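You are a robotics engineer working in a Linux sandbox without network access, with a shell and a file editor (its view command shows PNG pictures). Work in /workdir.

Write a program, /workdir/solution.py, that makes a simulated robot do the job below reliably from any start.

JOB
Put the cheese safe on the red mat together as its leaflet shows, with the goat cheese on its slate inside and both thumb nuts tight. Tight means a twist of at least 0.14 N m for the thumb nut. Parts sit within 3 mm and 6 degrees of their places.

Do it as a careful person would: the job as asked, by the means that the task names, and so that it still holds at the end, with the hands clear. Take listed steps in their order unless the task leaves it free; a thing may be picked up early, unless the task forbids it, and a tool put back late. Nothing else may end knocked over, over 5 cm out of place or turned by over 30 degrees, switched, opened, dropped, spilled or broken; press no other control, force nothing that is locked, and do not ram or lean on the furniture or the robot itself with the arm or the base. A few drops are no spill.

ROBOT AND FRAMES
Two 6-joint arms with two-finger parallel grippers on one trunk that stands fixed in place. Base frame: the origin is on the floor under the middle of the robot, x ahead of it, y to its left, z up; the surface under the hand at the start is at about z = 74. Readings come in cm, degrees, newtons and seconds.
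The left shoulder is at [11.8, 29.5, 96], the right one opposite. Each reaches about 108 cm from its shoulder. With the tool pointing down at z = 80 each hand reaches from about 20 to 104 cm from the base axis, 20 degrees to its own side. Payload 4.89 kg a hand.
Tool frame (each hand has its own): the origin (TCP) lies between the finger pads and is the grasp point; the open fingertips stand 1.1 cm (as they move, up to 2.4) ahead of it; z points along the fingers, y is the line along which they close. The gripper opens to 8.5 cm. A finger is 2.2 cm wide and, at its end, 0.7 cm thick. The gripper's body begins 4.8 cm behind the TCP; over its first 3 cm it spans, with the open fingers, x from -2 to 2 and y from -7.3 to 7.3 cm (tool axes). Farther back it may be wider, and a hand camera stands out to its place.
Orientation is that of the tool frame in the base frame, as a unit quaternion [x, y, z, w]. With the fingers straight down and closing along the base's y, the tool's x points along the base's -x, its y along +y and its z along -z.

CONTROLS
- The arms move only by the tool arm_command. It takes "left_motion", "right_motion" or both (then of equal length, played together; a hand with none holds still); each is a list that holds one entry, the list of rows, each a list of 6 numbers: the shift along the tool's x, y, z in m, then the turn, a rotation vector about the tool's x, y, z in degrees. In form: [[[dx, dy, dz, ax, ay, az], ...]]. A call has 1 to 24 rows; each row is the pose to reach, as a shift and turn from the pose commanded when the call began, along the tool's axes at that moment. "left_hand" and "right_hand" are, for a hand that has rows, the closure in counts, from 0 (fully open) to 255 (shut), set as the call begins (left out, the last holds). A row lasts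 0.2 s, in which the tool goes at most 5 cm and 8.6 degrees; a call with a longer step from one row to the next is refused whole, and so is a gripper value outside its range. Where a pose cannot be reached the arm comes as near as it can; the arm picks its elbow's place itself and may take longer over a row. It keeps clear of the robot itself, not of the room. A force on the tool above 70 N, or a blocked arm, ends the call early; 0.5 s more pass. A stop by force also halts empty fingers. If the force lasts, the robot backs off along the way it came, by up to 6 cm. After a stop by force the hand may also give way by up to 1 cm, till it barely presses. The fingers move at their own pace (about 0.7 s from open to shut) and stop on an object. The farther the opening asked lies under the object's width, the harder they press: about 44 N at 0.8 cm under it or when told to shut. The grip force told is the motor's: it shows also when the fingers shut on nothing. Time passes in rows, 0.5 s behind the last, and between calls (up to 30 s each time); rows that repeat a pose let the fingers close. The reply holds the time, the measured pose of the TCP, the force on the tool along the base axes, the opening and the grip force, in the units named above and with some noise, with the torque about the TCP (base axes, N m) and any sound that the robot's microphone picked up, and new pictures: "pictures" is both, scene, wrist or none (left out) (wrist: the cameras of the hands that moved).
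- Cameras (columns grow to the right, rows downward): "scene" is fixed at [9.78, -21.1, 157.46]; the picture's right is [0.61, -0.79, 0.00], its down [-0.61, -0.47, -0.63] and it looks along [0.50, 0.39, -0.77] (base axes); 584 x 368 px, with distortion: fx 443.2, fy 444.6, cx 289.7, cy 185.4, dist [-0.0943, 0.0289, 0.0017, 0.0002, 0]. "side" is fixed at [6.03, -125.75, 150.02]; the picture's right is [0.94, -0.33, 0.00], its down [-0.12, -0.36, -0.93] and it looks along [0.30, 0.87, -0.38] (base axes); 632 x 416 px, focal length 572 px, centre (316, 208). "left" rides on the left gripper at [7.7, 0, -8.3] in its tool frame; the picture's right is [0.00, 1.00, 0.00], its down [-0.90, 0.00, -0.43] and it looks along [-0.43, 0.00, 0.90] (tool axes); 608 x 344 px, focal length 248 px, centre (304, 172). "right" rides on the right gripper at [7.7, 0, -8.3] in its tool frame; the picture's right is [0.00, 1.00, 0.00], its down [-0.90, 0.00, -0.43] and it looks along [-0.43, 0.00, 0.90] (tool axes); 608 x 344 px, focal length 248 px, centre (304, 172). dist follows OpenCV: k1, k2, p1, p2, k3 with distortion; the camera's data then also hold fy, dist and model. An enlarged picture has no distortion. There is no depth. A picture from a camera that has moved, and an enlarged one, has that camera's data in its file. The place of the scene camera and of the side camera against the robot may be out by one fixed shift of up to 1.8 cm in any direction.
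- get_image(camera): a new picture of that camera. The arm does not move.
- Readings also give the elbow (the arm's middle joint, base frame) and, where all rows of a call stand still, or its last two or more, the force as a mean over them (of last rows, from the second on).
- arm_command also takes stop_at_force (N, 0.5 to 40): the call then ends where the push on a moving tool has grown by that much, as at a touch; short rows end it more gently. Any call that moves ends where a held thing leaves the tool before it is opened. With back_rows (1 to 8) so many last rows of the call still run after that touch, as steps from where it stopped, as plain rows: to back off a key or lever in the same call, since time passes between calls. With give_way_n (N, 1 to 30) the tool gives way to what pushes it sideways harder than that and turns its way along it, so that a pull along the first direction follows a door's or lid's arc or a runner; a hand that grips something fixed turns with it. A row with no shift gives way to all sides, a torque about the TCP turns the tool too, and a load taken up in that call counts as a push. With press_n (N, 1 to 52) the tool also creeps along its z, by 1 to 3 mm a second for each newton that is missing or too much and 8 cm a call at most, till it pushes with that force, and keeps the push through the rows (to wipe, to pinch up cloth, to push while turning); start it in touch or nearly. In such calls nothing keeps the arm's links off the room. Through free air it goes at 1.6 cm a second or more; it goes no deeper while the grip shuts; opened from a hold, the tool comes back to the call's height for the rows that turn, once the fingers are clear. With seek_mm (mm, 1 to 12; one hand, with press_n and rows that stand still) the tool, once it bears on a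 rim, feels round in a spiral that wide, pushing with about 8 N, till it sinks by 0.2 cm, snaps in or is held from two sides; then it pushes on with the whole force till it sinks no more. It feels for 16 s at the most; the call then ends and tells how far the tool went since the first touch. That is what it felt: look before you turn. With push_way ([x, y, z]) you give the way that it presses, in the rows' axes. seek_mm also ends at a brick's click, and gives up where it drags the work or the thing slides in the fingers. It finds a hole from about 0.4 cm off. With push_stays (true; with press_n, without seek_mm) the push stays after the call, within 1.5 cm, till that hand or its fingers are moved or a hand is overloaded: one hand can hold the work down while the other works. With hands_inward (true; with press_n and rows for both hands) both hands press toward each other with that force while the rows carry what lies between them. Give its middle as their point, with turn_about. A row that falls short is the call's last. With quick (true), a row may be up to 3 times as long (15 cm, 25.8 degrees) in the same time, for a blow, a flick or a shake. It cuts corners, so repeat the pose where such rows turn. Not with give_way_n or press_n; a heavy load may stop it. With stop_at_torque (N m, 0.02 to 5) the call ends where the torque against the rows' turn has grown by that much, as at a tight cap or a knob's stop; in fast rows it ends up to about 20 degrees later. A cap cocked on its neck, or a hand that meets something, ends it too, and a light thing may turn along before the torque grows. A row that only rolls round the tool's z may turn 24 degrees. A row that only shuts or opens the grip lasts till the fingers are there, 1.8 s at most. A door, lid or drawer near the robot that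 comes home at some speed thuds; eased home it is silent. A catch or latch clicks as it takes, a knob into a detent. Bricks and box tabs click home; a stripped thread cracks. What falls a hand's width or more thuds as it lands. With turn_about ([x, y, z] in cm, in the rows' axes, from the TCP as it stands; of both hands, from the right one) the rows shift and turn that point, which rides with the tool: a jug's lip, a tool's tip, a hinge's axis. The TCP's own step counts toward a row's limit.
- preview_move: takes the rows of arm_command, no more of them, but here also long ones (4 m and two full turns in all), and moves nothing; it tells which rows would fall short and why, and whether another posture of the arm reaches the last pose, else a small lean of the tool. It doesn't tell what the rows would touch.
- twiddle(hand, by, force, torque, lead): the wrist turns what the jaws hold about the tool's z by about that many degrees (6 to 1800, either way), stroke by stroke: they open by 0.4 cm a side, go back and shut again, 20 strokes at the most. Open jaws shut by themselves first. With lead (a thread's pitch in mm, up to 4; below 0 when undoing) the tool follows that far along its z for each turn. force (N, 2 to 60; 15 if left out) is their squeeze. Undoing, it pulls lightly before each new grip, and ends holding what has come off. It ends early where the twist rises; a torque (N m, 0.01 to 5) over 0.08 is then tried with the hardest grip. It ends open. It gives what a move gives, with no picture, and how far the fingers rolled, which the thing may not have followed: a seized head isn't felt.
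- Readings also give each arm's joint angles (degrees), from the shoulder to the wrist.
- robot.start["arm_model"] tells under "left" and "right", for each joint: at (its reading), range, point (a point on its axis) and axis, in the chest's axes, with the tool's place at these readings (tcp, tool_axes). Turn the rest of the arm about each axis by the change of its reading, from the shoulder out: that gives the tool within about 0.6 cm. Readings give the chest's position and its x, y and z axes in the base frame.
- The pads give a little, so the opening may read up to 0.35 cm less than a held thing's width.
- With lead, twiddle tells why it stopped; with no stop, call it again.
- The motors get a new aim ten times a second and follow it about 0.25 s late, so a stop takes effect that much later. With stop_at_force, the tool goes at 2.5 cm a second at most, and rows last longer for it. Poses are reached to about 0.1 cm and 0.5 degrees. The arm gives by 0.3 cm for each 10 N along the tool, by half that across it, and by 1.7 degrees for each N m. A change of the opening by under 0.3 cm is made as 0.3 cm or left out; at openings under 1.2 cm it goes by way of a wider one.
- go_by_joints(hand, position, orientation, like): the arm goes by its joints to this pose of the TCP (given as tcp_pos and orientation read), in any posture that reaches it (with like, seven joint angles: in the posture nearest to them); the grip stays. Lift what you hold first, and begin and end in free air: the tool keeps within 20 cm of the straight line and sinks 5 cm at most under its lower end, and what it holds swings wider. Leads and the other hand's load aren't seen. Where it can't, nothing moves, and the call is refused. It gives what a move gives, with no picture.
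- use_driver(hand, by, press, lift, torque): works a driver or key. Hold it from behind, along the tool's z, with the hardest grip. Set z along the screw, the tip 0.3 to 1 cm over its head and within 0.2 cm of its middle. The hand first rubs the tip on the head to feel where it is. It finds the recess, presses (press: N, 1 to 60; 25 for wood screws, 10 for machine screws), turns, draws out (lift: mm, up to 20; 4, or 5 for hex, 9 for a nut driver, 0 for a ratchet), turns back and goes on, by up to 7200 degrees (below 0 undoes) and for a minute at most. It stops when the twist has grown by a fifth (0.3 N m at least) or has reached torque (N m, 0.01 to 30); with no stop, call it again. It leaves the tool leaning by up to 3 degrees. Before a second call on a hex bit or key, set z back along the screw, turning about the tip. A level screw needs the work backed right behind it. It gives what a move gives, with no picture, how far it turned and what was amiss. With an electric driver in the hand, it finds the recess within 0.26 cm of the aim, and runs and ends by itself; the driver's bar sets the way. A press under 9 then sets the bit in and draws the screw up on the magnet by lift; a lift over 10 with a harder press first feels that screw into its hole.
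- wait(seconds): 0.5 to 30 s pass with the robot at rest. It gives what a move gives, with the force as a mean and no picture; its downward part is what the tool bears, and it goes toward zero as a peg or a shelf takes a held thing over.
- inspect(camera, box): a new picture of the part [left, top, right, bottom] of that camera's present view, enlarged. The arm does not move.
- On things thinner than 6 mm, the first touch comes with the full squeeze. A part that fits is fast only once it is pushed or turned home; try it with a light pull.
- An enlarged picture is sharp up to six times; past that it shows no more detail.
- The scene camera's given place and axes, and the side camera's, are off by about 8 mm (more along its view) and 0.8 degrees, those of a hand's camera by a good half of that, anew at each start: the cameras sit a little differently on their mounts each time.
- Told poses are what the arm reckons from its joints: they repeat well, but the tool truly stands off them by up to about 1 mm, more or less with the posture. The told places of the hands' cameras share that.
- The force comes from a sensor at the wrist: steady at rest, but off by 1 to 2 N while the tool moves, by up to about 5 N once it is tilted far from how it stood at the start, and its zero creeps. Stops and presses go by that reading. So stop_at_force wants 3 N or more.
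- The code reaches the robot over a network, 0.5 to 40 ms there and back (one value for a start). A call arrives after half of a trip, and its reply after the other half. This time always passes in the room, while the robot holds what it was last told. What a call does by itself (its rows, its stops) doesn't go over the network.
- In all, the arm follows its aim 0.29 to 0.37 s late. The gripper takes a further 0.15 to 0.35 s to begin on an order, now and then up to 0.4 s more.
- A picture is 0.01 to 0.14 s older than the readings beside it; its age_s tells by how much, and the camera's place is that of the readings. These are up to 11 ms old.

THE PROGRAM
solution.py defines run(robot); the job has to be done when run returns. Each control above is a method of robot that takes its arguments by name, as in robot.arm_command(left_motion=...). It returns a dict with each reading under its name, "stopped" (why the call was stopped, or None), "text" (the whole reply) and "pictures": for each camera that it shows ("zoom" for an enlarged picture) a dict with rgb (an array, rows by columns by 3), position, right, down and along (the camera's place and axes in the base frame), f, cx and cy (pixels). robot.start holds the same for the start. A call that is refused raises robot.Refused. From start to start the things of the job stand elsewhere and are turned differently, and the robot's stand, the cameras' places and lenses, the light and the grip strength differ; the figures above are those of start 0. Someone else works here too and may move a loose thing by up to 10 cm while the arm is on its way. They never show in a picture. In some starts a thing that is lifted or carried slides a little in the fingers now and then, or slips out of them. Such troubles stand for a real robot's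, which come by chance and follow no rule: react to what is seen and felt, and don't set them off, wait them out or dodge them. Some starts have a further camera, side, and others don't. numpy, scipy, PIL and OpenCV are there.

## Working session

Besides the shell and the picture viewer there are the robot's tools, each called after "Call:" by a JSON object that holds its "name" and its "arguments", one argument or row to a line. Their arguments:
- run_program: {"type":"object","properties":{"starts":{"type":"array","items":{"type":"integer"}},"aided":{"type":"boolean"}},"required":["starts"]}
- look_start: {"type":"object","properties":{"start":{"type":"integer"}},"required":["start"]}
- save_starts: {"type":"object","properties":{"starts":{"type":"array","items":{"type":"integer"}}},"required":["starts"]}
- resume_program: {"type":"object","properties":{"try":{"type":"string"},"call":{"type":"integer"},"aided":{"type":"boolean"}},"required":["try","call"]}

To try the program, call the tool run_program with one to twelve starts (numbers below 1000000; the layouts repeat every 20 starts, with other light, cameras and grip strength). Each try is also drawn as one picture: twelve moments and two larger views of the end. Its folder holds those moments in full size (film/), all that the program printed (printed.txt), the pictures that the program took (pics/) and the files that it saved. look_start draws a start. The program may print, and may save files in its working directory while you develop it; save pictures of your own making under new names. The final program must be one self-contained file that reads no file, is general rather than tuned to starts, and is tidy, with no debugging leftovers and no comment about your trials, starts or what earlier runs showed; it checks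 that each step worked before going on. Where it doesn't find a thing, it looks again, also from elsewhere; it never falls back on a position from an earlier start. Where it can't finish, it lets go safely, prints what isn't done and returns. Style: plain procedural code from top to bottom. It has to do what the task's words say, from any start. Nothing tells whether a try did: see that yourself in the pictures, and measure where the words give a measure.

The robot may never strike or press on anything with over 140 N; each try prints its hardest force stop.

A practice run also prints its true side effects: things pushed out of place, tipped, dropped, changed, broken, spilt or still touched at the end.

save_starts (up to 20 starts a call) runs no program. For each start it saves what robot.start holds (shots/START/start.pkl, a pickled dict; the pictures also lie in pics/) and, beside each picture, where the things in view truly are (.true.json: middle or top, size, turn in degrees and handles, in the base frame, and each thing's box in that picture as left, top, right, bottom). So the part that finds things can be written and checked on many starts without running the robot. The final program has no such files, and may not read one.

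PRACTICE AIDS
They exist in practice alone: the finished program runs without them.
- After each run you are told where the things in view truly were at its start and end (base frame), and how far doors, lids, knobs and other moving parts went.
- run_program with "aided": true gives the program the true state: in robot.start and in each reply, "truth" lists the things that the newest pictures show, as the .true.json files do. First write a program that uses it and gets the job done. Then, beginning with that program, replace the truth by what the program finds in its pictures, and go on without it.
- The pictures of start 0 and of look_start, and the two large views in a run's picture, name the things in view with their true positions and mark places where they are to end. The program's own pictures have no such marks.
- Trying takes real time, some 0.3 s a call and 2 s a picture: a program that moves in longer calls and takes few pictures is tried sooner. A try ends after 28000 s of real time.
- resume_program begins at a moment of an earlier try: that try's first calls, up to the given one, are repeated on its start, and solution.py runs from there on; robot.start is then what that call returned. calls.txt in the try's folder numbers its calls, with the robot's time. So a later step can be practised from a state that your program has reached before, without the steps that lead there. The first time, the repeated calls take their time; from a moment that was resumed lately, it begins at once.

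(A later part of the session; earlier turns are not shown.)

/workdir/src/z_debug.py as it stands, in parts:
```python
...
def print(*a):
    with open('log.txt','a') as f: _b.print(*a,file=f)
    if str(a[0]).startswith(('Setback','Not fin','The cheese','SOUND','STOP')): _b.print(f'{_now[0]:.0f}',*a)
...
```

Call:
{"name": "run_program", "arguments": {
  "starts": [26,27,28,29,30,31,32,33,34,35,37,38]
}}

```text
start 26: the program ran to its end; ended at 1167 s after 451 calls; force stops 0; side effects: none; picture: runs/018_start26/film.png
truly, at the start (base frame, cm): cheese safe frame middle [51.8, -6.4, 79.7], turned -81.0 degrees; cheese slate middle [69.9, -24.5, 74.6], turned 33.0 degrees; goat cheese box middle [68.2, -2.0, 75.4], turned -160.0 degrees; gauze panel middle [55.1, 12.8, 78.7], turned -89.0 degrees; gauze panel middle [59.3, 12.9, 78.7], turned -89.0 degrees; gauze panel middle [63.5, 13.0, 78.7], turned -89.0 degrees; gauze panel middle [67.7, 13.1, 78.7], turned -89.0 degrees; cheese safe roof middle [53.1, -26.4, 75.6], turned 64.0 degrees; thumb nut middle [68.1, -9.5, 74.8], turned 148.0 degrees; thumb nut middle [39.4, -4.6, 74.8], turned -119.0 degrees; small valve middle [57.0, 30.0, 77.7], turned -40.0 degrees; transformer cover middle [68.0, 28.5, 76.3], turned -90.0 degrees; control knob middle [57.5, 23.7, 74.9], turned -130.0 degrees; panel holder middle [61.4, 12.9, 74.8], turned -89.0 degrees; small valve middle [51.0, 30.0, 77.7], turned -125.0 degrees; control knob middle [51.0, 23.7, 74.9], turned -30.0 degrees
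truly, at the end (base frame, cm): cheese safe frame middle [51.9, -6.5, 79.7], turned -83.0 degrees; cheese slate middle [51.9, -6.5, 75.4], turned 7.0 degrees; goat cheese box middle [51.9, -6.5, 77.5], turned 168.0 degrees; gauze panel middle [57.1, -5.8, 79.4], turned -83.0 degrees; gauze panel middle [46.7, -7.2, 79.4], turned -83.0 degrees; gauze panel middle [51.2, -1.3, 79.4], turned 7.0 degrees; gauze panel middle [52.6, -11.7, 79.4], turned 7.0 degrees; cheese safe roof middle [51.8, -6.5, 85.4], turned 97.0 degrees; thumb nut middle [57.9, -11.1, 85.5], turned 92.0 degrees; thumb nut middle [45.8, -1.8, 85.5], turned -133.0 degrees; grinding cone middle [52.0, -45.0, 74.9], turned -90.0 degrees; valve amplifier middle [57.5, 45.0, 78.3], turned -90.0 degrees; small valve middle [51.0, 30.0, 77.7], turned -125.0 degrees; grinder spindle middle [57.0, -55.0, 80.7], turned -90.0 degrees; grinder spring middle [54.0, -38.5, 75.0], turned -90.0 degrees; grinding ring middle [52.0, -65.0, 74.9], turned -90.0 degrees
853 STOP 852.8 the twist at the wrist rose to the torque asked for [57.95, -10.97, 87.64]
1128 STOP 1128.0 the twist at the wrist rose to the torque asked for [45.8, -1.81, 87.53]
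1162 The cheese safe is together and both thumb nuts are tight.

start 27: the program ran to its end; ended at 1167 s after 446 calls; force stops 0; side effects: none; picture: runs/018_start27/film.png
truly, at the start (base frame, cm): cheese safe frame middle [59.4, -1.7, 79.7], turned 164.0 degrees; cheese slate middle [64.8, -20.0, 74.6], turned 76.0 degrees; goat cheese box middle [72.2, -9.8, 75.4], turned -44.0 degrees; gauze panel middle [48.5, 16.4, 78.7], turned -75.0 degrees; gauze panel middle [52.5, 17.5, 78.7], turned -75.0 degrees; gauze panel middle [56.6, 18.6, 78.7], turned -75.0 degrees; gauze panel middle [60.6, 19.8, 78.7], turned -75.0 degrees; cheese safe roof middle [43.7, -20.7, 75.6], turned 23.0 degrees; thumb nut middle [47.8, 3.7, 74.8], turned 90.0 degrees; thumb nut middle [39.6, 22.8, 74.8], turned -21.0 degrees; small valve middle [57.0, 35.0, 77.7], turned -40.0 degrees; small valve middle [51.0, 35.0, 77.7], turned -125.0 degrees; transformer cover middle [68.0, 33.5, 76.3], turned -90.0 degrees; valve amplifier middle [57.5, 50.0, 78.3], turned -90.0 degrees; short valve holder middle [54.0, 35.0, 74.8], turned -90.0 degrees; control knob middle [57.5, 28.7, 74.9], turned -130.0 degrees
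truly, at the end (base frame, cm): cheese safe frame middle [59.3, -1.9, 79.7], turned 164.0 degrees; cheese slate middle [59.3, -1.9, 75.4], turned 74.0 degrees; goat cheese box middle [59.2, -2.1, 77.5], turned -90.0 degrees; gauze panel middle [60.8, 3.2, 79.4], turned -16.0 degrees; gauze panel middle [54.2, -0.4, 79.4], turned -106.0 degrees; gauze panel middle [64.3, -3.4, 79.4], turned -106.0 degrees; gauze panel middle [57.8, -7.0, 79.4], turned -16.0 degrees; cheese safe roof middle [59.3, -1.9, 85.4], turned -16.0 degrees; thumb nut middle [52.6, -5.6, 85.5], turned 77.0 degrees; thumb nut middle [66.0, 1.8, 85.5], turned -38.0 degrees; small valve middle [51.0, 35.0, 77.7], turned -125.0 degrees; grinding cone middle [52.0, -40.0, 74.9], turned -90.0 degrees; grinder spindle middle [57.0, -50.0, 80.7], turned -90.0 degrees; valve amplifier middle [57.5, 50.0, 78.3], turned -90.0 degrees; grinding ring middle [52.0, -60.0, 74.9], turned -90.0 degrees; small valve middle [57.0, 35.0, 77.7], turned -40.0 degrees
848 STOP 847.7 the twist at the wrist rose to the torque asked for [52.52, -5.8, 87.67]
1125 STOP 1125.4 the twist at the wrist rose to the torque asked for [65.82, 1.73, 87.71]
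1162 The cheese safe is together and both thumb nuts are tight.

start 28: the program ran to its end; ended at 1147 s after 453 calls; force stops 0; side effects: none; picture: runs/018_start28/film.png
truly, at the start (base frame, cm): cheese safe frame middle [63.4, -4.4, 79.7], turned -84.0 degrees; cheese slate middle [73.9, -29.6, 74.6], turned -85.0 degrees; goat cheese box middle [78.1, -7.7, 75.4], turned 12.0 degrees; gauze panel middle [48.4, 11.1, 78.7], turned -83.0 degrees; gauze panel middle [52.6, 11.7, 78.7], turned -83.0 degrees; gauze panel middle [56.8, 12.2, 78.7], turned -83.0 degrees; gauze panel middle [60.9, 12.8, 78.7], turned -83.0 degrees; cheese safe roof middle [55.2, -26.8, 75.6], turned 165.0 degrees; thumb nut middle [76.2, -20.8, 74.8], turned 52.0 degrees; thumb nut middle [73.9, 0.9, 74.8], turned 98.0 degrees; panel holder middle [54.7, 11.9, 74.8], turned -83.0 degrees; small valve middle [56.0, 30.0, 77.7], turned -125.0 degrees; control knob middle [56.0, 23.7, 74.9], turned -30.0 degrees; small valve middle [62.0, 30.0, 77.7], turned -40.0 degrees; control knob middle [62.5, 23.7, 74.9], turned -130.0 degrees; short valve holder middle [59.0, 30.0, 74.8], turned -90.0 degrees
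truly, at the end (base frame, cm): cheese safe frame middle [63.4, -4.4, 79.7], turned -85.0 degrees; cheese slate middle [63.4, -4.5, 75.4], turned -84.0 degrees; goat cheese box middle [63.6, -5.0, 77.5], turned -35.0 degrees; gauze panel middle [62.9, 0.8, 79.4], turned 5.0 degrees; gauze panel middle [63.9, -9.7, 79.4], turned -175.0 degrees; gauze panel middle [58.1, -4.9, 79.4], turned -85.0 degrees; gauze panel middle [68.6, -4.0, 79.4], turned -85.0 degrees; cheese safe roof middle [63.3, -4.5, 85.4], turned -174.0 degrees; thumb nut middle [69.2, -9.3, 85.5], turned 32.0 degrees; thumb nut middle [57.5, 0.4, 85.5], turned -93.0 degrees; grinding cone middle [57.0, -45.0, 74.9], turned -90.0 degrees; small valve middle [56.0, 30.0, 77.7], turned -125.0 degrees; valve amplifier middle [62.5, 45.0, 78.3], turned -90.0 degrees; grinder spring middle [59.0, -38.5, 75.0], turned -90.0 degrees; grinder spindle middle [62.0, -55.0, 80.7], turned -90.0 degrees; grinding ring middle [57.0, -65.0, 74.9], turned -90.0 degrees
816 STOP 816.5 the twist at the wrist rose to the torque asked for [69.46, -9.17, 87.69]
1106 STOP 1105.5 the twist at the wrist rose to the torque asked for [57.51, 0.41, 87.41]
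1142 The cheese safe is together and both thumb nuts are tight.

start 29: the program ran to its end; ended at 1560 s after 648 calls; force stops 0; side effects: none; picture: runs/018_start29/film.png
truly, at the start (base frame, cm): cheese safe frame middle [57.1, 3.2, 79.7], turned -99.0 degrees; cheese slate middle [71.7, 7.8, 74.6], turned -144.0 degrees; goat cheese box middle [68.1, -10.2, 75.4], turned 3.0 degrees; gauze panel middle [56.9, 21.0, 78.7], turned -86.0 degrees; gauze panel middle [61.1, 21.3, 78.7], turned -86.0 degrees; gauze panel middle [65.3, 21.6, 78.7], turned -86.0 degrees; gauze panel middle [69.5, 22.0, 78.7], turned -86.0 degrees; cheese safe roof middle [38.0, -11.5, 75.6], turned -168.0 degrees; thumb nut middle [48.3, 17.0, 74.8], turned -1.0 degrees; thumb nut middle [62.6, -16.2, 74.8], turned -119.0 degrees; small valve middle [57.0, 40.0, 77.7], turned -40.0 degrees; transformer cover middle [68.0, 38.5, 76.3], turned -90.0 degrees; small valve middle [51.0, 40.0, 77.7], turned -125.0 degrees; grinder body middle [64.0, -33.5, 78.3], turned -90.0 degrees; grinder spring middle [54.0, -28.5, 75.0], turned -90.0 degrees; control knob middle [57.5, 33.7, 74.9], turned -130.0 degrees
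truly, at the end (base frame, cm): cheese safe frame middle [56.9, 3.4, 79.7], turned -101.0 degrees; cheese slate middle [56.9, 3.4, 75.4], turned 169.0 degrees; goat cheese box middle [56.9, 3.5, 77.5], turned -19.0 degrees; gauze panel middle [55.9, -1.8, 79.4], turned -11.0 degrees; gauze panel middle [62.0, 2.4, 79.4], turned -101.0 degrees; gauze panel middle [57.9, 8.5, 79.4], turned -11.0 degrees; gauze panel middle [51.8, 4.4, 79.4], turned -101.0 degrees; cheese safe roof middle [57.0, 3.4, 85.4], turned -101.0 degrees; thumb nut middle [52.7, 9.7, 85.5], turned 7.0 degrees; thumb nut middle [61.2, -2.9, 85.5], turned -155.0 degrees; small valve middle [51.0, 40.0, 77.7], turned -125.0 degrees; grinding ring middle [52.0, -55.0, 74.9], turned -90.0 degrees; small valve middle [57.0, 40.0, 77.7], turned -40.0 degrees; grinder spindle middle [57.0, -45.0, 80.7], turned -90.0 degrees; valve amplifier middle [57.5, 55.0, 78.3], turned -90.0 degrees; short valve holder middle [54.0, 40.0, 74.8], turned -90.0 degrees
577 SOUND 576.6 thud
577 STOP 576.6 stopped in row 8 (left hand): the held thing left the tool; the commanded pose is now the measured one [37.96, -11.59, 94.08]
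577 Setback: the roof slipped out of the fingers
669 Setback: the roof is askew in the fingers
787 Setback: the roof is askew in the fingers
1190 STOP 1190.3 the twist at the wrist rose to the torque asked for [61.48, -3.04, 87.54]
1516 STOP 1515.6 the twist at the wrist rose to the torque asked for [52.66, 9.66, 87.74]
1556 The cheese safe is together and both thumb nuts are tight.

start 30: the program ran to its end; ended at 1919 s after 953 calls; force stops 0; side effects: none; picture: runs/018_start30/film.png
truly, at the start (base frame, cm): cheese safe frame middle [66.8, -11.0, 79.7], turned 101.0 degrees; cheese slate middle [68.8, -29.1, 74.6], turned 164.0 degrees; goat cheese box middle [61.6, -40.9, 75.4], turned -96.0 degrees; gauze panel middle [42.1, 7.0, 78.7], turned -107.0 degrees; gauze panel middle [46.1, 5.9, 78.7], turned -107.0 degrees; gauze panel middle [50.2, 4.7, 78.7], turned -107.0 degrees; gauze panel middle [54.2, 3.5, 78.7], turned -107.0 degrees; cheese safe roof middle [48.5, -31.9, 75.6], turned -173.0 degrees; thumb nut middle [43.3, -13.1, 74.8], turned -58.0 degrees; thumb nut middle [62.0, 11.1, 74.8], turned -113.0 degrees; small valve middle [57.0, 25.0, 77.7], turned -40.0 degrees; small valve middle [51.0, 25.0, 77.7], turned -125.0 degrees; control knob middle [57.5, 18.7, 74.9], turned -130.0 degrees; control knob middle [51.0, 18.7, 74.9], turned -30.0 degrees; panel holder middle [48.2, 5.3, 74.8], turned -107.0 degrees; short valve holder middle [54.0, 25.0, 74.8], turned -90.0 degrees
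truly, at the end (base frame, cm): cheese safe frame middle [67.1, -10.7, 79.7], turned 95.0 degrees; cheese slate middle [67.1, -10.7, 75.4], turned -175.0 degrees; goat cheese box middle [67.4, -10.7, 77.5], turned -29.0 degrees; gauze panel middle [67.5, -15.9, 79.4], turned -175.0 degrees; gauze panel middle [66.6, -5.4, 79.4], turned -175.0 degrees; gauze panel middle [72.3, -10.2, 79.4], turned -85.0 degrees; gauze panel middle [61.8, -11.2, 79.4], turned -85.0 degrees; cheese safe roof middle [67.1, -10.7, 85.4], turned -175.0 degrees; thumb nut middle [72.9, -15.6, 85.5], turned -100.0 degrees; thumb nut middle [62.0, 11.1, 74.8], turned -113.0 degrees; grinding cone middle [52.0, -50.0, 74.9], turned -90.0 degrees; grinder spring middle [54.0, -43.5, 75.0], turned -90.0 degrees; valve amplifier middle [57.5, 40.0, 78.3], turned -90.0 degrees; grinder spindle middle [57.0, -60.0, 80.7], turned -90.0 degrees; grinder body middle [64.0, -48.5, 78.3], turned -90.0 degrees; long valve holder middle [58.5, 56.5, 74.8], turned -90.0 degrees
816 STOP 816.4 the twist at the wrist rose to the torque asked for [73.39, -15.29, 87.57]
906 Setback: a thumb nut is not tight
959 STOP 959.1 the twist at the wrist rose to the torque asked for [73.29, -15.29, 87.45]
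1048 Setback: a thumb nut is not tight
1103 STOP 1102.9 the twist at the wrist rose to the torque asked for [73.2, -15.42, 87.46]
1193 Setback: a thumb nut is not tight
1248 STOP 1247.7 the twist at the wrist rose to the torque asked for [73.18, -15.46, 87.52]
1337 Setback: a thumb nut is not tight
1391 STOP 1391.3 the twist at the wrist rose to the torque asked for [73.15, -15.53, 87.47]
1481 Setback: a thumb nut is not tight
1534 STOP 1534.0 the twist at the wrist rose to the torque asked for [73.1, -15.52, 87.5]
1625 Setback: a thumb nut is not tight
1680 STOP 1680.2 the twist at the wrist rose to the torque asked for [73.1, -15.48, 87.5]
1770 Setback: a thumb nut is not tight
1824 STOP 1824.0 the twist at the wrist rose to the torque asked for [72.98, -15.54, 87.5]
1914 Setback: a thumb nut is not tight
1919 Not finished (eight tries at one step failed). Parts not in place: thumb nut. Thumb nuts not tight: 2.

start 31: the program ran to its end; ended at 1341 s after 519 calls; force stops 0; side effects: none; picture: runs/018_start31/film.png
truly, at the start (base frame, cm): cheese safe frame middle [72.3, 2.8, 79.7], turned -100.0 degrees; cheese slate middle [85.5, -22.3, 74.6], turned -55.0 degrees; goat cheese box middle [85.3, 6.9, 75.4], turned 34.0 degrees; gauze panel middle [73.0, 22.3, 78.7], turned -81.0 degrees; gauze panel middle [77.1, 22.9, 78.7], turned -81.0 degrees; gauze panel middle [81.3, 23.6, 78.7], turned -81.0 degrees; gauze panel middle [85.4, 24.3, 78.7], turned -81.0 degrees; cheese safe roof middle [53.0, -10.1, 75.6], turned 74.0 degrees; thumb nut middle [48.4, 15.3, 74.8], turned -87.0 degrees; thumb nut middle [56.4, 7.2, 74.8], turned 156.0 degrees; small valve middle [66.0, 40.0, 77.7], turned -125.0 degrees; control knob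 middle [66.0, 33.7, 74.9], turned -30.0 degrees; small valve middle [72.0, 40.0, 77.7], turned -40.0 degrees; short valve holder middle [69.0, 40.0, 74.8], turned -90.0 degrees; control knob middle [72.5, 33.7, 74.9], turned -130.0 degrees; panel holder middle [79.2, 23.3, 74.8], turned -81.0 degrees
truly, at the end (base frame, cm): cheese safe frame middle [72.1, 2.9, 79.7], turned -102.0 degrees; cheese slate middle [72.1, 2.9, 75.4], turned -102.0 degrees; goat cheese box middle [72.3, 2.6, 77.5], turned -168.0 degrees; gauze panel middle [77.2, 1.8, 79.4], turned -102.0 degrees; gauze panel middle [73.1, 8.0, 79.4], turned -12.0 degrees; gauze panel middle [66.9, 4.0, 79.4], turned -102.0 degrees; gauze panel middle [71.0, -2.2, 79.4], turned -12.0 degrees; cheese safe roof middle [72.1, 2.9, 85.4], turned 78.0 degrees; thumb nut middle [67.9, 9.3, 85.5], turned -87.0 degrees; thumb nut middle [76.2, -3.5, 85.5], turned 103.0 degrees; small valve middle [66.0, 40.0, 77.7], turned -125.0 degrees; grinding ring middle [67.0, -55.0, 74.9], turned -90.0 degrees; control knob middle [66.0, 33.7, 74.9], turned -30.0 degrees; grinding cone middle [67.0, -35.0, 74.9], turned -90.0 degrees; short valve holder middle [69.0, 40.0, 74.8], turned -90.0 degrees; small valve middle [72.0, 40.0, 77.7], turned -40.0 degrees
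144 Setback: the slate is not where it seemed to be
300 Setback: the cheese is not where it seemed to be
1021 STOP 1020.6 the twist at the wrist rose to the torque asked for [76.52, -3.5, 87.59]
1305 STOP 1305.4 the twist at the wrist rose to the torque asked for [67.93, 9.32, 87.79]
1336 The cheese safe is together and both thumb nuts are tight.

start 32: the program ran to its end; ended at 1168 s after 448 calls; force stops 0; side effects: none; picture: runs/018_start32/film.png
truly, at the start (base frame, cm): cheese safe frame middle [58.4, 0.4, 79.7], turned -82.0 degrees; cheese slate middle [67.9, -28.0, 74.6], turned -102.0 degrees; goat cheese box middle [64.6, -14.6, 75.4], turned 71.0 degrees; gauze panel middle [53.1, 18.2, 78.7], turned -98.0 degrees; gauze panel middle [57.3, 17.6, 78.7], turned -98.0 degrees; gauze panel middle [61.4, 17.0, 78.7], turned -98.0 degrees; gauze panel middle [65.6, 16.4, 78.7], turned -98.0 degrees; cheese safe roof middle [45.2, -17.3, 75.6], turned 52.0 degrees; thumb nut middle [72.3, 19.8, 74.8], turned 126.0 degrees; thumb nut middle [73.9, -2.9, 74.8], turned 102.0 degrees; small valve middle [56.0, 35.0, 77.7], turned -125.0 degrees; small valve middle [62.0, 35.0, 77.7], turned -40.0 degrees; control knob middle [56.0, 28.7, 74.9], turned -30.0 degrees; short valve holder middle [59.0, 35.0, 74.8], turned -90.0 degrees; control knob middle [62.5, 28.7, 74.9], turned -130.0 degrees; transformer cover middle [73.0, 33.5, 76.3], turned -90.0 degrees
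truly, at the end (base frame, cm): cheese safe frame middle [58.2, 0.5, 79.7], turned -84.0 degrees; cheese slate middle [58.2, 0.5, 75.4], turned 6.0 degrees; goat cheese box middle [58.2, 0.5, 77.5], turned 67.0 degrees; gauze panel middle [58.8, -4.8, 79.4], turned 6.0 degrees; gauze panel middle [57.7, 5.6, 79.4], turned 6.0 degrees; gauze panel middle [53.0, -0.1, 79.4], turned -84.0 degrees; gauze panel middle [63.5, 1.1, 79.4], turned -84.0 degrees; cheese safe roof middle [58.3, 0.4, 85.4], turned 6.0 degrees; thumb nut middle [52.2, 5.2, 85.5], turned 131.0 degrees; thumb nut middle [64.2, -4.3, 85.5], turned -43.0 degrees; small valve middle [56.0, 35.0, 77.7], turned -125.0 degrees; grinding cone middle [57.0, -40.0, 74.9], turned -90.0 degrees; grinding ring middle [57.0, -60.0, 74.9], turned -90.0 degrees; grinder spindle middle [62.0, -50.0, 80.7], turned -90.0 degrees; valve amplifier middle [62.5, 50.0, 78.3], turned -90.0 degrees; small valve middle [62.0, 35.0, 77.7], turned -40.0 degrees
863 STOP 862.7 the twist at the wrist rose to the torque asked for [64.53, -4.28, 87.55]
1132 STOP 1131.6 the twist at the wrist rose to the torque asked for [52.21, 5.28, 87.72]
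1163 The cheese safe is together and both thumb nuts are tight.

start 33: the program ran to its end; ended at 2353 s after 1094 calls; force stops 0; side effects: none; picture: runs/018_start33/film.png
truly, at the start (base frame, cm): cheese safe frame middle [60.9, 4.8, 79.7], turned -92.0 degrees; cheese slate middle [72.1, -20.9, 74.6], turned -33.0 degrees; goat cheese box middle [48.3, -27.3, 75.4], turned 15.0 degrees; gauze panel middle [44.8, 20.9, 78.7], turned -99.0 degrees; gauze panel middle [49.0, 20.2, 78.7], turned -99.0 degrees; gauze panel middle [53.1, 19.6, 78.7], turned -99.0 degrees; gauze panel middle [57.3, 19.0, 78.7], turned -99.0 degrees; cheese safe roof middle [39.1, -12.4, 75.6], turned 153.0 degrees; thumb nut middle [66.7, -12.2, 74.8], turned -109.0 degrees; thumb nut middle [38.0, 16.4, 74.8], turned -13.0 degrees; transformer cover middle [68.0, 38.5, 76.3], turned -90.0 degrees; small valve middle [57.0, 40.0, 77.7], turned -40.0 degrees; control knob middle [57.5, 33.7, 74.9], turned -130.0 degrees; grinder body middle [64.0, -33.5, 78.3], turned -90.0 degrees; leaflet middle [85.7, 9.3, 87.3], turned -87.0 degrees; small valve middle [51.0, 40.0, 77.7], turned -125.0 degrees
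truly, at the end (base frame, cm): cheese safe frame middle [60.5, 4.4, 79.7], turned -100.0 degrees; cheese slate middle [60.5, 4.4, 75.4], turned -10.0 degrees; goat cheese box middle [60.6, 4.2, 77.5], turned 1.0 degrees; gauze panel middle [59.6, -0.7, 79.4], turned -10.0 degrees; gauze panel middle [61.4, 9.6, 79.4], turned -10.0 degrees; gauze panel middle [65.7, 3.5, 79.4], turned -100.0 degrees; gauze panel middle [55.3, 5.3, 79.4], turned -100.0 degrees; cheese safe roof middle [60.6, 4.4, 85.4], turned 170.0 degrees; thumb nut middle [64.9, -1.8, 85.5], turned -144.0 degrees; thumb nut middle [56.1, 10.7, 85.5], turned -29.0 degrees; small valve middle [51.0, 40.0, 77.7], turned -125.0 degrees; grinding ring middle [52.0, -55.0, 74.9], turned -90.0 degrees; small valve middle [57.0, 40.0, 77.7], turned -40.0 degrees; grinder spindle middle [57.0, -45.0, 80.7], turned -90.0 degrees; short valve holder middle [54.0, 40.0, 74.8], turned -90.0 degrees; valve amplifier middle [57.5, 55.0, 78.3], turned -90.0 degrees
839 STOP 838.8 the twist at the wrist rose to the torque asked for [66.16, -1.02, 87.69]
940 Setback: a thumb nut is not tight
996 STOP 995.9 the twist at the wrist rose to the torque asked for [65.96, -1.12, 87.52]
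1302 STOP 1301.6 the twist at the wrist rose to the torque asked for [56.0, 10.54, 87.7]
1392 Setback: a thumb nut is not tight
1448 STOP 1448.1 the twist at the wrist rose to the torque asked for [55.98, 10.54, 87.53]
1538 Setback: a thumb nut is not tight
1592 STOP 1591.9 the twist at the wrist rose to the torque asked for [56.03, 10.54, 87.52]
1682 Setback: a thumb nut is not tight
1735 STOP 1734.9 the twist at the wrist rose to the torque asked for [56.08, 10.56, 87.45]
1825 Setback: a thumb nut is not tight
1880 STOP 1880.2 the twist at the wrist rose to the torque asked for [56.05, 10.62, 87.51]
1970 Setback: a thumb nut is not tight
2024 STOP 2024.0 the twist at the wrist rose to the torque asked for [56.05, 10.63, 87.47]
2114 Setback: a thumb nut is not tight
2169 STOP 2169.4 the twist at the wrist rose to the torque asked for [56.06, 10.65, 87.45]
2260 Setback: a thumb nut is not tight
2313 STOP 2313.4 the twist at the wrist rose to the torque asked for [56.07, 10.65, 87.46]
2348 The cheese safe is together and both thumb nuts are tight.

start 34: the program ran to its end; ended at 1119 s after 440 calls; force stops 0; side effects: none; picture: runs/018_start34/film.png
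truly, at the start (base frame, cm): cheese safe frame middle [59.0, -7.1, 79.7], turned -90.0 degrees; cheese slate middle [70.5, -27.0, 74.6], turned 151.0 degrees; goat cheese box middle [42.4, -21.4, 75.4], turned -119.0 degrees; gauze panel middle [56.8, 7.5, 78.7], turned -89.0 degrees; gauze panel middle [61.0, 7.5, 78.7], turned -89.0 degrees; gauze panel middle [65.2, 7.6, 78.7], turned -89.0 degrees; gauze panel middle [69.4, 7.6, 78.7], turned -89.0 degrees; cheese safe roof middle [57.4, -23.7, 75.6], turned -93.0 degrees; thumb nut middle [73.0, -7.2, 74.8], turned 46.0 degrees; thumb nut middle [46.7, -5.2, 74.8], turned -76.0 degrees; transformer cover middle [68.0, 28.5, 76.3], turned -90.0 degrees; small valve middle [57.0, 30.0, 77.7], turned -40.0 degrees; control knob middle [57.5, 23.7, 74.9], turned -130.0 degrees; small valve middle [51.0, 30.0, 77.7], turned -125.0 degrees; short valve holder middle [54.0, 30.0, 74.8], turned -90.0 degrees; grinder spring middle [54.0, -38.5, 75.0], turned -90.0 degrees
truly, at the end (base frame, cm): cheese safe frame middle [58.8, -7.1, 79.7], turned -89.0 degrees; cheese slate middle [58.8, -7.1, 75.4], turned -179.0 degrees; goat cheese box middle [58.7, -7.4, 77.5], turned -129.0 degrees; gauze panel middle [58.9, -12.4, 79.4], turned -179.0 degrees; gauze panel middle [64.1, -7.0, 79.4], turned -89.0 degrees; gauze panel middle [53.6, -7.2, 79.4], turned -89.0 degrees; gauze panel middle [58.8, -1.9, 79.4], turned 1.0 degrees; cheese safe roof middle [58.8, -7.1, 85.4], turned -89.0 degrees; thumb nut middle [64.3, -12.5, 85.5], turned -127.0 degrees; thumb nut middle [53.3, -1.8, 85.5], turned -88.0 degrees; grinding cone middle [52.0, -45.0, 74.9], turned -90.0 degrees; valve amplifier middle [57.5, 45.0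, 78.3], turned -90.0 degrees; grinder spindle middle [57.0, -55.0, 80.7], turned -90.0 degrees; grinder spring middle [54.0, -38.5, 75.0], turned -90.0 degrees; small valve middle [51.0, 30.0, 77.7], turned -125.0 degrees; grinding ring middle [52.0, -65.0, 74.9], turned -90.0 degrees
817 STOP 816.6 the twist at the wrist rose to the torque asked for [64.42, -12.51, 87.62]
1084 STOP 1083.8 the twist at the wrist rose to the torque asked for [53.28, -1.79, 87.66]
1114 The cheese safe is together and both thumb nuts are tight.

start 35: the program ran to its end; ended at 1252 s after 514 calls; force stops 0; side effects: none; picture: runs/018_start35/film.png
truly, at the start (base frame, cm): cheese safe frame middle [56.5, 4.8, 79.7], turned -98.0 degrees; cheese slate middle [70.9, 16.0, 74.6], turned 29.0 degrees; goat cheese box middle [69.0, 4.8, 75.4], turned 104.0 degrees; gauze panel middle [44.9, 21.7, 78.7], turned -79.0 degrees; gauze panel middle [49.0, 22.5, 78.7], turned -79.0 degrees; gauze panel middle [53.1, 23.3, 78.7], turned -79.0 degrees; gauze panel middle [57.3, 24.1, 78.7], turned -79.0 degrees; cheese safe roof middle [39.0, -12.8, 75.6], turned -103.0 degrees; thumb nut middle [71.4, -6.8, 74.8], turned 177.0 degrees; thumb nut middle [60.1, -7.4, 74.8], turned 144.0 degrees; transformer cover middle [68.0, 38.5, 76.3], turned -90.0 degrees; grinder body middle [64.0, -33.5, 78.3], turned -90.0 degrees; small valve middle [57.0, 40.0, 77.7], turned -40.0 degrees; grinder spring middle [54.0, -28.5, 75.0], turned -90.0 degrees; control knob middle [57.5, 33.7, 74.9], turned -130.0 degrees; leaflet middle [88.4, 55.0, 87.3], turned -90.0 degrees
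truly, at the end (base frame, cm): cheese safe frame middle [56.5, 4.6, 79.7], turned -99.0 degrees; cheese slate middle [56.6, 4.6, 75.4], turned 81.0 degrees; goat cheese box middle [56.7, 4.2, 77.5], turned 85.0 degrees; gauze panel middle [55.7, -0.6, 79.4], turned -9.0 degrees; gauze panel middle [61.7, 3.8, 79.4], turned -99.0 degrees; gauze panel middle [57.4, 9.8, 79.4], turned -9.0 degrees; gauze panel middle [51.4, 5.5, 79.4], turned -99.0 degrees; cheese safe roof middle [56.6, 4.5, 85.4], turned -100.0 degrees; thumb nut middle [61.0, -1.6, 85.5], turned 134.0 degrees; thumb nut middle [52.1, 10.8, 85.5], turned 105.0 degrees; small valve middle [51.0, 40.0, 77.7], turned -125.0 degrees; grinding ring middle [52.0, -55.0, 74.9], turned -90.0 degrees; small valve middle [57.0, 40.0, 77.7], turned -40.0 degrees; grinder spindle middle [57.0, -45.0, 80.7], turned -90.0 degrees; valve amplifier middle [57.5, 55.0, 78.3], turned -90.0 degrees; short valve holder middle [54.0, 40.0, 74.8], turned -90.0 degrees
802 STOP 801.9 the twist at the wrist rose to the torque asked for [61.06, -1.47, 87.39]
847 Setback: the hand met something on its way down to the thumb nut
912 Setback: the thumb nut is not where it seemed to be
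1215 STOP 1215.2 the twist at the wrist rose to the torque asked for [52.11, 10.81, 87.67]
1248 The cheese safe is together and both thumb nuts are tight.

start 37: the program ran to its end; ended at 1341 s after 550 calls; force stops 0; side effects: none; picture: runs/018_start37/film.png
truly, at the start (base frame, cm): cheese safe frame middle [64.4, 5.7, 79.7], turned -80.0 degrees; cheese slate middle [60.4, -20.4, 74.6], turned 86.0 degrees; goat cheese box middle [75.6, -6.4, 75.4], turned 17.0 degrees; gauze panel middle [50.2, 21.0, 78.7], turned -88.0 degrees; gauze panel middle [54.4, 21.1, 78.7], turned -88.0 degrees; gauze panel middle [58.6, 21.3, 78.7], turned -88.0 degrees; gauze panel middle [62.8, 21.4, 78.7], turned -88.0 degrees; cheese safe roof middle [45.2, -0.8, 75.6], turned 29.0 degrees; thumb nut middle [76.4, 5.0, 74.8], turned -16.0 degrees; thumb nut middle [70.1, 17.1, 74.8], turned 36.0 degrees; small valve middle [62.0, 40.0, 77.7], turned -40.0 degrees; small valve middle [56.0, 40.0, 77.7], turned -125.0 degrees; control knob middle [62.5, 33.7, 74.9], turned -130.0 degrees; grinder spring middle [59.0, -28.5, 75.0], turned -90.0 degrees; control knob middle [56.0, 33.7, 74.9], turned -30.0 degrees; short valve holder middle [59.0, 40.0, 74.8], turned -90.0 degrees
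truly, at the end (base frame, cm): cheese safe frame middle [64.5, 5.8, 79.7], turned -85.0 degrees; cheese slate middle [64.5, 5.8, 75.4], turned 96.0 degrees; goat cheese box middle [64.7, 5.5, 77.5], turned 21.0 degrees; gauze panel middle [69.7, 6.3, 79.4], turned -85.0 degrees; gauze panel middle [59.2, 5.3, 79.4], turned -85.0 degrees; gauze panel middle [65.0, 0.6, 79.4], turned 5.0 degrees; gauze panel middle [64.0, 11.0, 79.4], turned 5.0 degrees; cheese safe roof middle [64.5, 5.7, 85.4], turned 95.0 degrees; thumb nut middle [70.3, 0.9, 85.5], turned 133.0 degrees; thumb nut middle [58.6, 10.7, 85.5], turned 119.0 degrees; small valve middle [56.0, 40.0, 77.7], turned -125.0 degrees; grinding ring middle [57.0, -55.0, 74.9], turned -90.0 degrees; small valve middle [62.0, 40.0, 77.7], turned -40.0 degrees; grinder spindle middle [62.0, -45.0, 80.7], turned -90.0 degrees; grinding cone middle [57.0, -35.0, 74.9], turned -90.0 degrees; short valve holder middle [59.0, 40.0, 74.8], turned -90.0 degrees
865 STOP 864.8 the twist at the wrist rose to the torque asked for [70.8, 1.06, 87.54]
955 Setback: a thumb nut is not tight
1008 STOP 1008.2 the twist at the wrist rose to the torque asked for [70.71, 0.98, 87.53]
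1282 STOP 1282.2 the twist at the wrist rose to the torque asked for [58.62, 10.61, 87.65]
1336 The cheese safe is together and both thumb nuts are tight.

start 38: the program ran to its end; ended at 1065 s after 571 calls; force stops 0; side effects: none; picture: runs/018_start38/film.png
truly, at the start (base frame, cm): cheese safe frame middle [66.8, 4.3, 79.7], turned -92.0 degrees; cheese slate middle [78.6, 2.1, 74.6], turned 162.0 degrees; goat cheese box middle [60.6, -23.2, 75.4], turned -180.0 degrees; gauze panel middle [59.1, 18.6, 78.7], turned -90.0 degrees; gauze panel middle [63.3, 18.6, 78.7], turned -90.0 degrees; gauze panel middle [67.5, 18.6, 78.7], turned -90.0 degrees; gauze panel middle [71.7, 18.6, 78.7], turned -90.0 degrees; cheese safe roof middle [59.0, -11.8, 75.6], turned -90.0 degrees; thumb nut middle [70.0, -19.0, 74.8], turned 46.0 degrees; thumb nut middle [49.4, -13.9, 74.8], turned 154.0 degrees; small valve middle [56.0, 40.0, 77.7], turned -125.0 degrees; control knob middle [56.0, 33.7, 74.9], turned -30.0 degrees; small valve middle [62.0, 40.0, 77.7], turned -40.0 degrees; control knob middle [62.5, 33.7, 74.9], turned -130.0 degrees; short valve holder middle [59.0, 40.0, 74.8], turned -90.0 degrees; grinder body middle [69.0, -33.5, 78.3], turned -90.0 degrees
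truly, at the end (base frame, cm): cheese safe frame middle [66.8, 4.3, 79.7], turned -92.0 degrees; cheese slate middle [78.3, 2.2, 74.7], turned 160.0 degrees; goat cheese box middle [66.8, 4.1, 76.2], turned 120.0 degrees; gauze panel middle [59.1, 18.6, 78.7], turned -90.0 degrees; gauze panel middle [63.3, 18.6, 78.7], turned -90.0 degrees; gauze panel middle [67.5, 18.6, 78.7], turned -90.0 degrees; gauze panel middle [71.7, 18.6, 78.7], turned -90.0 degrees; cheese safe roof middle [59.0, -11.8, 75.6], turned -90.0 degrees; thumb nut middle [70.0, -19.0, 74.8], turned 46.0 degrees; thumb nut middle [49.4, -13.9, 74.8], turned 154.0 degrees; small valve middle [56.0, 40.0, 77.7], turned -125.0 degrees; grinding ring middle [57.0, -55.0, 74.9], turned -90.0 degrees; small valve middle [62.0, 40.0, 77.7], turned -40.0 degrees; grinder spindle middle [62.0, -45.0, 80.7], turned -90.0 degrees; short valve holder middle [59.0, 40.0, 74.8], turned -90.0 degrees; grinding cone middle [57.0, -35.0, 74.9], turned -90.0 degrees
153 STOP 153.2 stopped in row 6 (left hand): the held thing left the tool; the commanded pose is now the measured one [78.61, 2.14, 91.22]
153 Setback: the slate slipped out of the fingers
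295 Setback: the cheese does not sit in its place
431 Setback: the cheese does not sit in its place
560 Setback: the cheese does not sit in its place
701 Setback: the cheese does not sit in its place
836 Setback: the cheese does not sit in its place
904 Setback: the cheese is not where it seemed to be
980 Setback: the cheese is not where it seemed to be
1056 Setback: the cheese is not where it seemed to be
1066 Not finished (eight tries at one step failed). Parts not in place: cheese, panel, panel, panel, panel, roof, thumb nut, thumb nut. Thumb nuts not tight: 2.
```

```bash
cd /workdir; for s in 28 30 33; do echo == $s; grep -E 'sits|twiddle|zero|twist|Setback' runs/018_start$s/log.txt | cut -c1-150 | awk 'NR<=40 || 0' ; done
```

```text
== 28
sits slate [ 0.04  0.03 -0.    0.11  0.03  0.12] 0.97
sits cheese [-0.02  0.03  0.01 -0.04 -0.   -0.  ] 0.88
sits panel [-0.    0.01  0.01 -0.05 -0.15 -0.12] 0.81
sits panel [-0.02  0.01 -0.02 -0.1  -0.14 -0.09] 0.84
sits panel [-0.02 -0.03  0.03  0.08 -0.    0.01] 0.89
sits panel [-0.09  0.03 -0.08 -0.15  0.35  0.26] 0.88
sits roof [ 0.02  0.    0.01  0.09  0.27 -0.  ] 0.91
sits thumb nut [-0.05 -0.06  0.58  0.41  0.03 -0.  ] 0.94
twiddle None 1050.0 7 [  69.48   -9.11   87.95   -0.29   -1.16 -133.58] 3.27 0.02
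twiddle None 900.0 6 [  69.47   -9.06   87.76   -1.16   -0.73 -133.33] 3.37 0.01
STOP 816.5 the twist at the wrist rose to the torque asked for [69.46, -9.17, 87.69]
twiddle the twist at the wrist rose to the torque asked for 204.0 4 [69.44 -9.06 87.76 -0.92  0.57 10.44] 3.27 0.01
zero 0.02 0.03 [0.9, -0.6, -1.1]
twist 54.4 0.08 [0.4, -0.8, -0.8] 2.15
twist 51.4 0.11 [0.9, -0.3, -1.1] 2.15
twist 48.7 0.12000000000000001 [0.5, 0.1, -0.6] 2.15
twist 45.3 0.14 [0.4, -0.1, -0.9] 2.15
twist 42.5 0.19 [0.4, -0.6, -1.1] 2.15
twist 39.6 0.15000000000000002 [0.6, -0.2, -0.7] 2.21
twist 36.4 0.14 [0.6, -0.5, -1.0] 2.21
twist 33.5 0.13 [0.7, -0.6, -0.9] 2.21
twist 30.4 0.11 [0.2, -0.1, -0.6] 2.21
twist 27.5 0.09 [0.8, -0.1, -0.8] 2.21
twist 24.4 0.11 [0.7, -0.1, -1.0] 2.15
twist 21.6 0.18000000000000002 [0.0, 0.0, -0.6] 2.15
twist 18.6 0.18000000000000002 [0.5, -0.3, -0.8] 2.15
twist 15.5 0.24000000000000002 [0.6, -0.1, -1.0] 2.21
sits thumb nut [-0.05 -0.1   0.01  0.28 -0.11  0.  ] 0.86
sits thumb nut [-0.05  0.11  0.6   0.19  0.09  0.  ] 0.94
twiddle None 1050.0 7 [  57.64    0.55   87.67   -0.35    0.17 -174.04] 3.27 0.01
twiddle None 900.0 6 [  57.56    0.47   87.44    0.17    1.4  -174.38] 3.27 0.02
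STOP 1105.5 the twist at the wrist rose to the torque asked for [57.51, 0.41, 87.41]
twiddle the twist at the wrist rose to the torque asked for 203.0 4 [ 57.59   0.44  87.38   0.58   0.46 -24.01] 3.27 0.01
zero 0.01 0.01 [-0.9, 1.6, 1.4]
twist 9.9 0.07 [0.1, 0.6, 1.2] 2.21
twist 6.8 0.11 [-0.4, 0.8, 1.0] 2.21
twist 3.8 0.11 [-0.5, 0.9, 1.1] 2.21
twist 0.9 0.12000000000000001 [-0.8, 0.3, 0.8] 2.21
twist -2.1 0.13 [-0.5, 0.8, 0.8] 2.21
twist -5.2 0.12000000000000001 [-0.4, 0.9, 1.0] 2.21
== 30
sits slate [ 0.02  0.02 -0.03  0.42 -0.01  0.03] 0.95
sits cheese [ 0.01 -0.02 -0.01 -0.04  0.15 -0.  ] 0.85
sits panel [-0.19 -0.03  0.03 -0.11 -0.25 -0.21] 0.85
sits panel [-0.05 -0.08  0.15  0.19  0.15  0.13] 0.81
sits panel [ 0.07  0.   -0.02 -0.2  -0.2   0.27] 0.82
sits panel [-0.13  0.01 -0.07  0.06 -0.39 -0.19] 0.88
sits roof [-0.01 -0.    0.01  0.01 -0.1   0.01] 0.97
sits thumb nut [-0.05 -0.11  0.61  0.37 -0.02  0.  ] 0.92
twiddle None 1050.0 7 [  73.47  -15.41   87.83   -0.74    0.44 -137.91] 3.27 -0.02
twiddle None 900.0 6 [  73.46  -15.44   87.66   -0.44    1.03 -138.05] 3.27 0.0
STOP 816.4 the twist at the wrist rose to the torque asked for [73.39, -15.29, 87.57]
twiddle the twist at the wrist rose to the torque asked for 201.0 4 [ 73.45 -15.39  87.64   0.57   0.69   8.6 ] 3.27 0.0
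zero -0.01 -0.01 [-0.1, -0.4, -0.2]
twist 48.2 0.09999999999999999 [0.5, -1.8, 0.0] 2.17
twist 44.8 0.13 [0.5, -0.6, 0.0] 2.17
twist 41.8 0.12 [0.7, -1.4, 0.3] 2.2
twist 38.8 0.11 [0.9, -1.1, 0.1] 2.2
twist 36.1 0.11 [0.2, -0.3, 0.2] 2.2
twist 33.0 0.08 [-0.4, -1.0, 0.2] 2.2
twist 29.9 0.04 [-0.3, -0.5, -0.2] 2.17
twist 26.8 0.060000000000000005 [0.4, -0.7, 0.1] 2.17
twist 23.9 0.09999999999999999 [-0.1, -0.5, 0.5] 2.17
twist 21.0 0.09 [-0.4, -1.0, 0.0] 2.17
twist 17.9 0.09999999999999999 [-0.1, -0.8, -0.7] 2.2
twist 14.8 0.13 [0.1, -1.4, 0.1] 2.2
twist 11.9 0.09999999999999999 [0.1, -0.5, 0.5] 2.2
twist 8.8 0.06999999999999999 [0.1, -1.2, -0.3] 2.2
twist 6.0 0.05 [-0.2, -0.9, 0.3] 2.17
twist 3.0 0.08 [-0.3, -1.4, -0.1] 2.17
twist 0.0 0.09 [0.2, -1.1, -0.4] 2.17
twist -3.0 0.13 [0.1, -0.6, 0.1] 2.17
twist -6.2 0.11 [0.1, -3.1, 0.6] 2.2
twist -8.8 0.09999999999999999 [-0.1, -1.2, 0.2] 2.2
twist -12.2 0.08 [-0.3, -1.1, 0.6] 2.2
twist -14.9 0.060000000000000005 [0.1, -1.1, 0.6] 2.2
twist -18.3 -0.03 [0.3, -0.7, 0.1] 2.17
twist -21.0 0.05 [0.6, -1.0, -1.2] 2.17
twist -24.0 0.13 [0.6, -0.7, 0.2] 2.17
twist -26.8 0.11 [0.6, -0.9, -0.2] 2.17
twist -30.0 0.09999999999999999 [0.4, -1.3, 0.1] 2.2
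== 33
sits slate [ 0.02 -0.02 -0.02  0.1   0.12 -0.45] 0.94
sits cheese [ 0.01 -0.04  0.02 -0.03 -0.13 -0.  ] 0.82
sits panel [ 0.03  0.    0.01  0.09 -0.3  -0.19] 0.85
sits panel [ 0.03 -0.01 -0.05 -0.03 -0.01 -0.2 ] 0.8
sits panel [-0.1  -0.02  0.17  0.45 -0.08  0.  ] 0.79
sits panel [-0.08  0.01 -0.05  0.02  0.41  0.19] 0.89
sits roof [-0.01 -0.    0.   -0.03 -0.07 -0.  ] 0.9
sits thumb nut [-0.01 -0.07  0.66  0.42 -0.05  0.  ] 0.93
twiddle None 870.0 6 [  66.17   -1.08   87.95   -0.14   -0.42 -122.61] 3.28 0.02
twiddle None 900.0 6 [  66.17   -1.15   87.83   -0.7    -0.28 -122.36] 3.28 0.0
STOP 838.8 the twist at the wrist rose to the torque asked for [66.16, -1.02, 87.69]
twiddle the twist at the wrist rose to the torque asked for 379.0 5 [66.15 -1.13 87.75 -0.58  0.69 20.73] 3.28 0.0
zero 0.0 -0.01 [-0.5, 0.5, 0.0]
twist 61.1 0.13 [0.0, 0.0, -0.1] 2.16
twist 58.2 0.15 [0.0, 0.0, 0.3] 2.16
twist 55.4 0.12 [-0.1, 0.4, 0.1] 2.2
twist 52.2 0.13 [0.2, 0.1, 0.0] 2.2
twist 48.9 0.11 [0.3, -0.2, 0.3] 2.2
twist 46.3 0.1 [0.2, -0.5, 0.2] 2.2
twist 42.9 0.08 [0.0, -0.1, 0.1] 2.2
twist 40.2 0.1 [0.3, -0.1, 0.1] 2.16
twist 37.0 0.15 [0.3, 0.3, -0.1] 2.16
twist 34.0 0.17 [0.2, -0.3, 0.6] 2.16
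twist 31.3 0.16 [-0.2, -0.2, 0.4] 2.2
twist 28.0 0.16 [0.4, -0.5, -0.1] 2.2
twist 25.1 0.09 [0.3, -0.5, 0.0] 2.2
twist 22.0 0.09 [0.1, 0.6, 0.2] 2.2
twist 18.9 -0.01 [0.1, -0.8, -0.3] 2.2
twist 16.0 0.09 [-0.1, 0.0, 0.2] 2.16
twist 13.1 0.11 [-0.1, 0.1, 0.7] 2.16
twist 10.1 0.14 [-0.3, 0.1, 0.2] 2.16
twist 7.0 0.16 [0.1, -0.1, -0.1] 2.2
twist 4.0 0.13 [0.2, -0.1, -0.3] 2.2
twist 1.1 0.12 [0.0, 0.0, 0.0] 2.2
twist -1.8 0.08 [0.0, -0.2, 0.0] 2.2
twist -4.9 0.08 [0.3, -0.4, -0.2] 2.2
twist -7.9 0.09 [-0.3, -0.6, -0.1] 2.16
twist -10.9 0.12 [1.4, -1.9, 0.4] 2.16
twist -13.7 0.17 [0.2, 0.0, -0.2] 2.16
twist -16.7 0.16 [0.1, -0.2, 0.3] 2.2
```

```bash
cd /workdir; cat > dev/tw.py <<'E'
import sys,re,glob
for d in sorted(glob.glob(f'/workdir/runs/{sys.argv[1]}_*')):
    print(d[-8:]); cur=None
    for l in open(d+'/log.txt'):
        if l.startswith('zero'): cur=[]; print('\n  ',end='')
        if l.startswith('twist'): print(int(abs(float(l.split()[2]))*100),end=' ')
    print()
E
python dev/tw.py 018 | cut -c1-170 | awk 'length>0'
```

```text
_start26
  20 20 19 20 17 14 19 21 
  11 8 15 14 20 26 
_start27
  21 
  8 9 12 15 15 19 19 22 
_start28
  8 11 12 14 19 15 14 13 11 9 11 18 18 24 
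  7 11 11 12 13 12 11 12 21 
_start29
  7 8 9 6 10 13 13 17 18 17 20 15 13 11 12 16 19 18 18 13 13 9 7 10 17 22 
  10 12 13 10 11 12 15 19 16 22 
_start30
  10 13 12 11 11 8 4 6 10 9 10 13 10 6 5 8 9 13 11 10 8 6 3 5 13 11 10 6 5 6 6 6 11 11 12 8 5 4 3 4 
  3 6 10 13 7 12 5 4 3 7 8 10 10 6 6 6 5 8 11 12 8 10 3 2 3 4 8 10 10 8 6 1 8 6 12 13 9 7 8 4 
  9 3 5 9 14 10 6 11 8 2 6 10 9 10 10 9 6 3 6 13 13 12 8 10 8 3 6 10 11 12 1 8 8 9 10 15 9 10 8 3 
  11 9 11 9 13 16 15 12 13 11 8 8 9 15 15 11 10 8 3 11 14 5 14 13 12 8 6 10 11 17 13 13 9 10 9 12 13 15 14 9 
  13 10 11 8 5 10 13 18 15 9 10 8 6 10 15 13 15 13 6 5 8 15 17 15 13 11 10 6 8 16 16 16 12 8 6 9 13 18 15 11 
  13 15 15 11 9 11 13 17 18 17 15 11 11 7 12 13 15 15 13 6 8 11 15 19 17 13 12 12 6 10 13 15 15 13 13 11 11 18 20 17 
  15 20 16 13 12 10 11 13 18 15 16 13 10 5 11 12 16 15 13 12 12 11 13 17 19 15 16 13 8 10 12 16 17 11 11 11 6 13 15 13 
  10 12 18 14 3 10 6 10 17 14 14 12 10 10 4 9 13 18 14 12 9 9 8 16 16 15 13 10 8 0 8 11 17 11 11 11 8 8 14 13 
_start31
  9 15 18 21 
  10 12 14 23 
_start32
  20 21 
  9 14 12 16 21 
_start33
  13 15 12 13 11 10 8 10 15 17 16 16 9 9 1 9 11 14 16 13 12 8 8 9 12 17 16 14 12 7 6 8 12 14 13 12 9 6 6 12 
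  2 6 10 10 12 13 9 2 1 6 9 19 19 13 14 9 6 7 12 22 
  8 9 9 12 13 15 11 9 6 9 8 10 15 16 14 12 8 5 6 10 14 13 15 10 9 6 11 12 18 14 14 11 9 4 8 11 15 14 11 10 
  13 10 10 8 6 11 15 13 13 11 9 5 10 12 17 16 13 11 9 4 8 9 17 15 15 11 10 6 11 16 16 14 13 10 8 6 10 12 16 12 
  18 19 15 13 12 7 11 12 16 14 17 12 9 7 13 15 18 16 13 12 10 8 11 15 16 17 14 0 10 10 14 18 18 18 15 10 8 7 12 15 
  14 16 18 14 14 11 10 6 12 13 15 14 14 11 10 12 15 17 15 13 11 11 3 9 12 17 14 14 11 10 9 13 17 19 18 14 13 7 7 10 
  5 11 16 16 15 15 12 6 4 6 10 14 11 10 9 3 7 10 12 13 10 9 5 1 4 9 13 11 11 10 7 4 9 12 16 11 10 9 6 5 
  8 3 10 15 16 15 12 12 7 1 6 9 14 12 10 8 1 8 11 18 13 12 12 6 0 3 12 12 13 11 8 8 5 10 13 17 14 11 11 6 
  11 7 6 10 16 17 13 11 9 7 1 7 12 13 13 10 6 6 7 13 16 16 12 9 4 1 6 8 13 13 9 8 5 6 12 15 16 11 9 7 
  14 13 10 9 1 19 21 
_start34
  8 15 14 16 18 22 
  7 10 12 15 21 
_start35
  12 15 15 14 21 
  8 10 14 20 16 23 
_start37
  14 13 13 11 4 11 14 16 19 16 15 15 11 7 10 14 16 17 15 9 10 9 14 13 18 16 16 13 9 7 8 12 18 14 15 14 9 8 12 16 
  7 11 15 22 
  19 19 16 17 13 10 5 12 15 18 17 13 13 9 10 14 17 21 
_start38
```

```bash
cd /workdir; ls runs | grep -v '^01[4-8]' | tr '\n' ' '; grep -l -i twid runs/0*/printed.txt; for f in $(grep -l -i 'twid' runs/00*/printed.txt runs/01[0-3]*/printed.txt); do echo == $f; grep -i -E 'twid|twist|torque' $f | cut -c1-330 | tail -12; done
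```

```text
002_start0 003_start0 004_start0 005_start0 006_start0 007_start0 008_start0 008_start1 009_start0 010_start0 011_start0 012_start0 013_start0 
```

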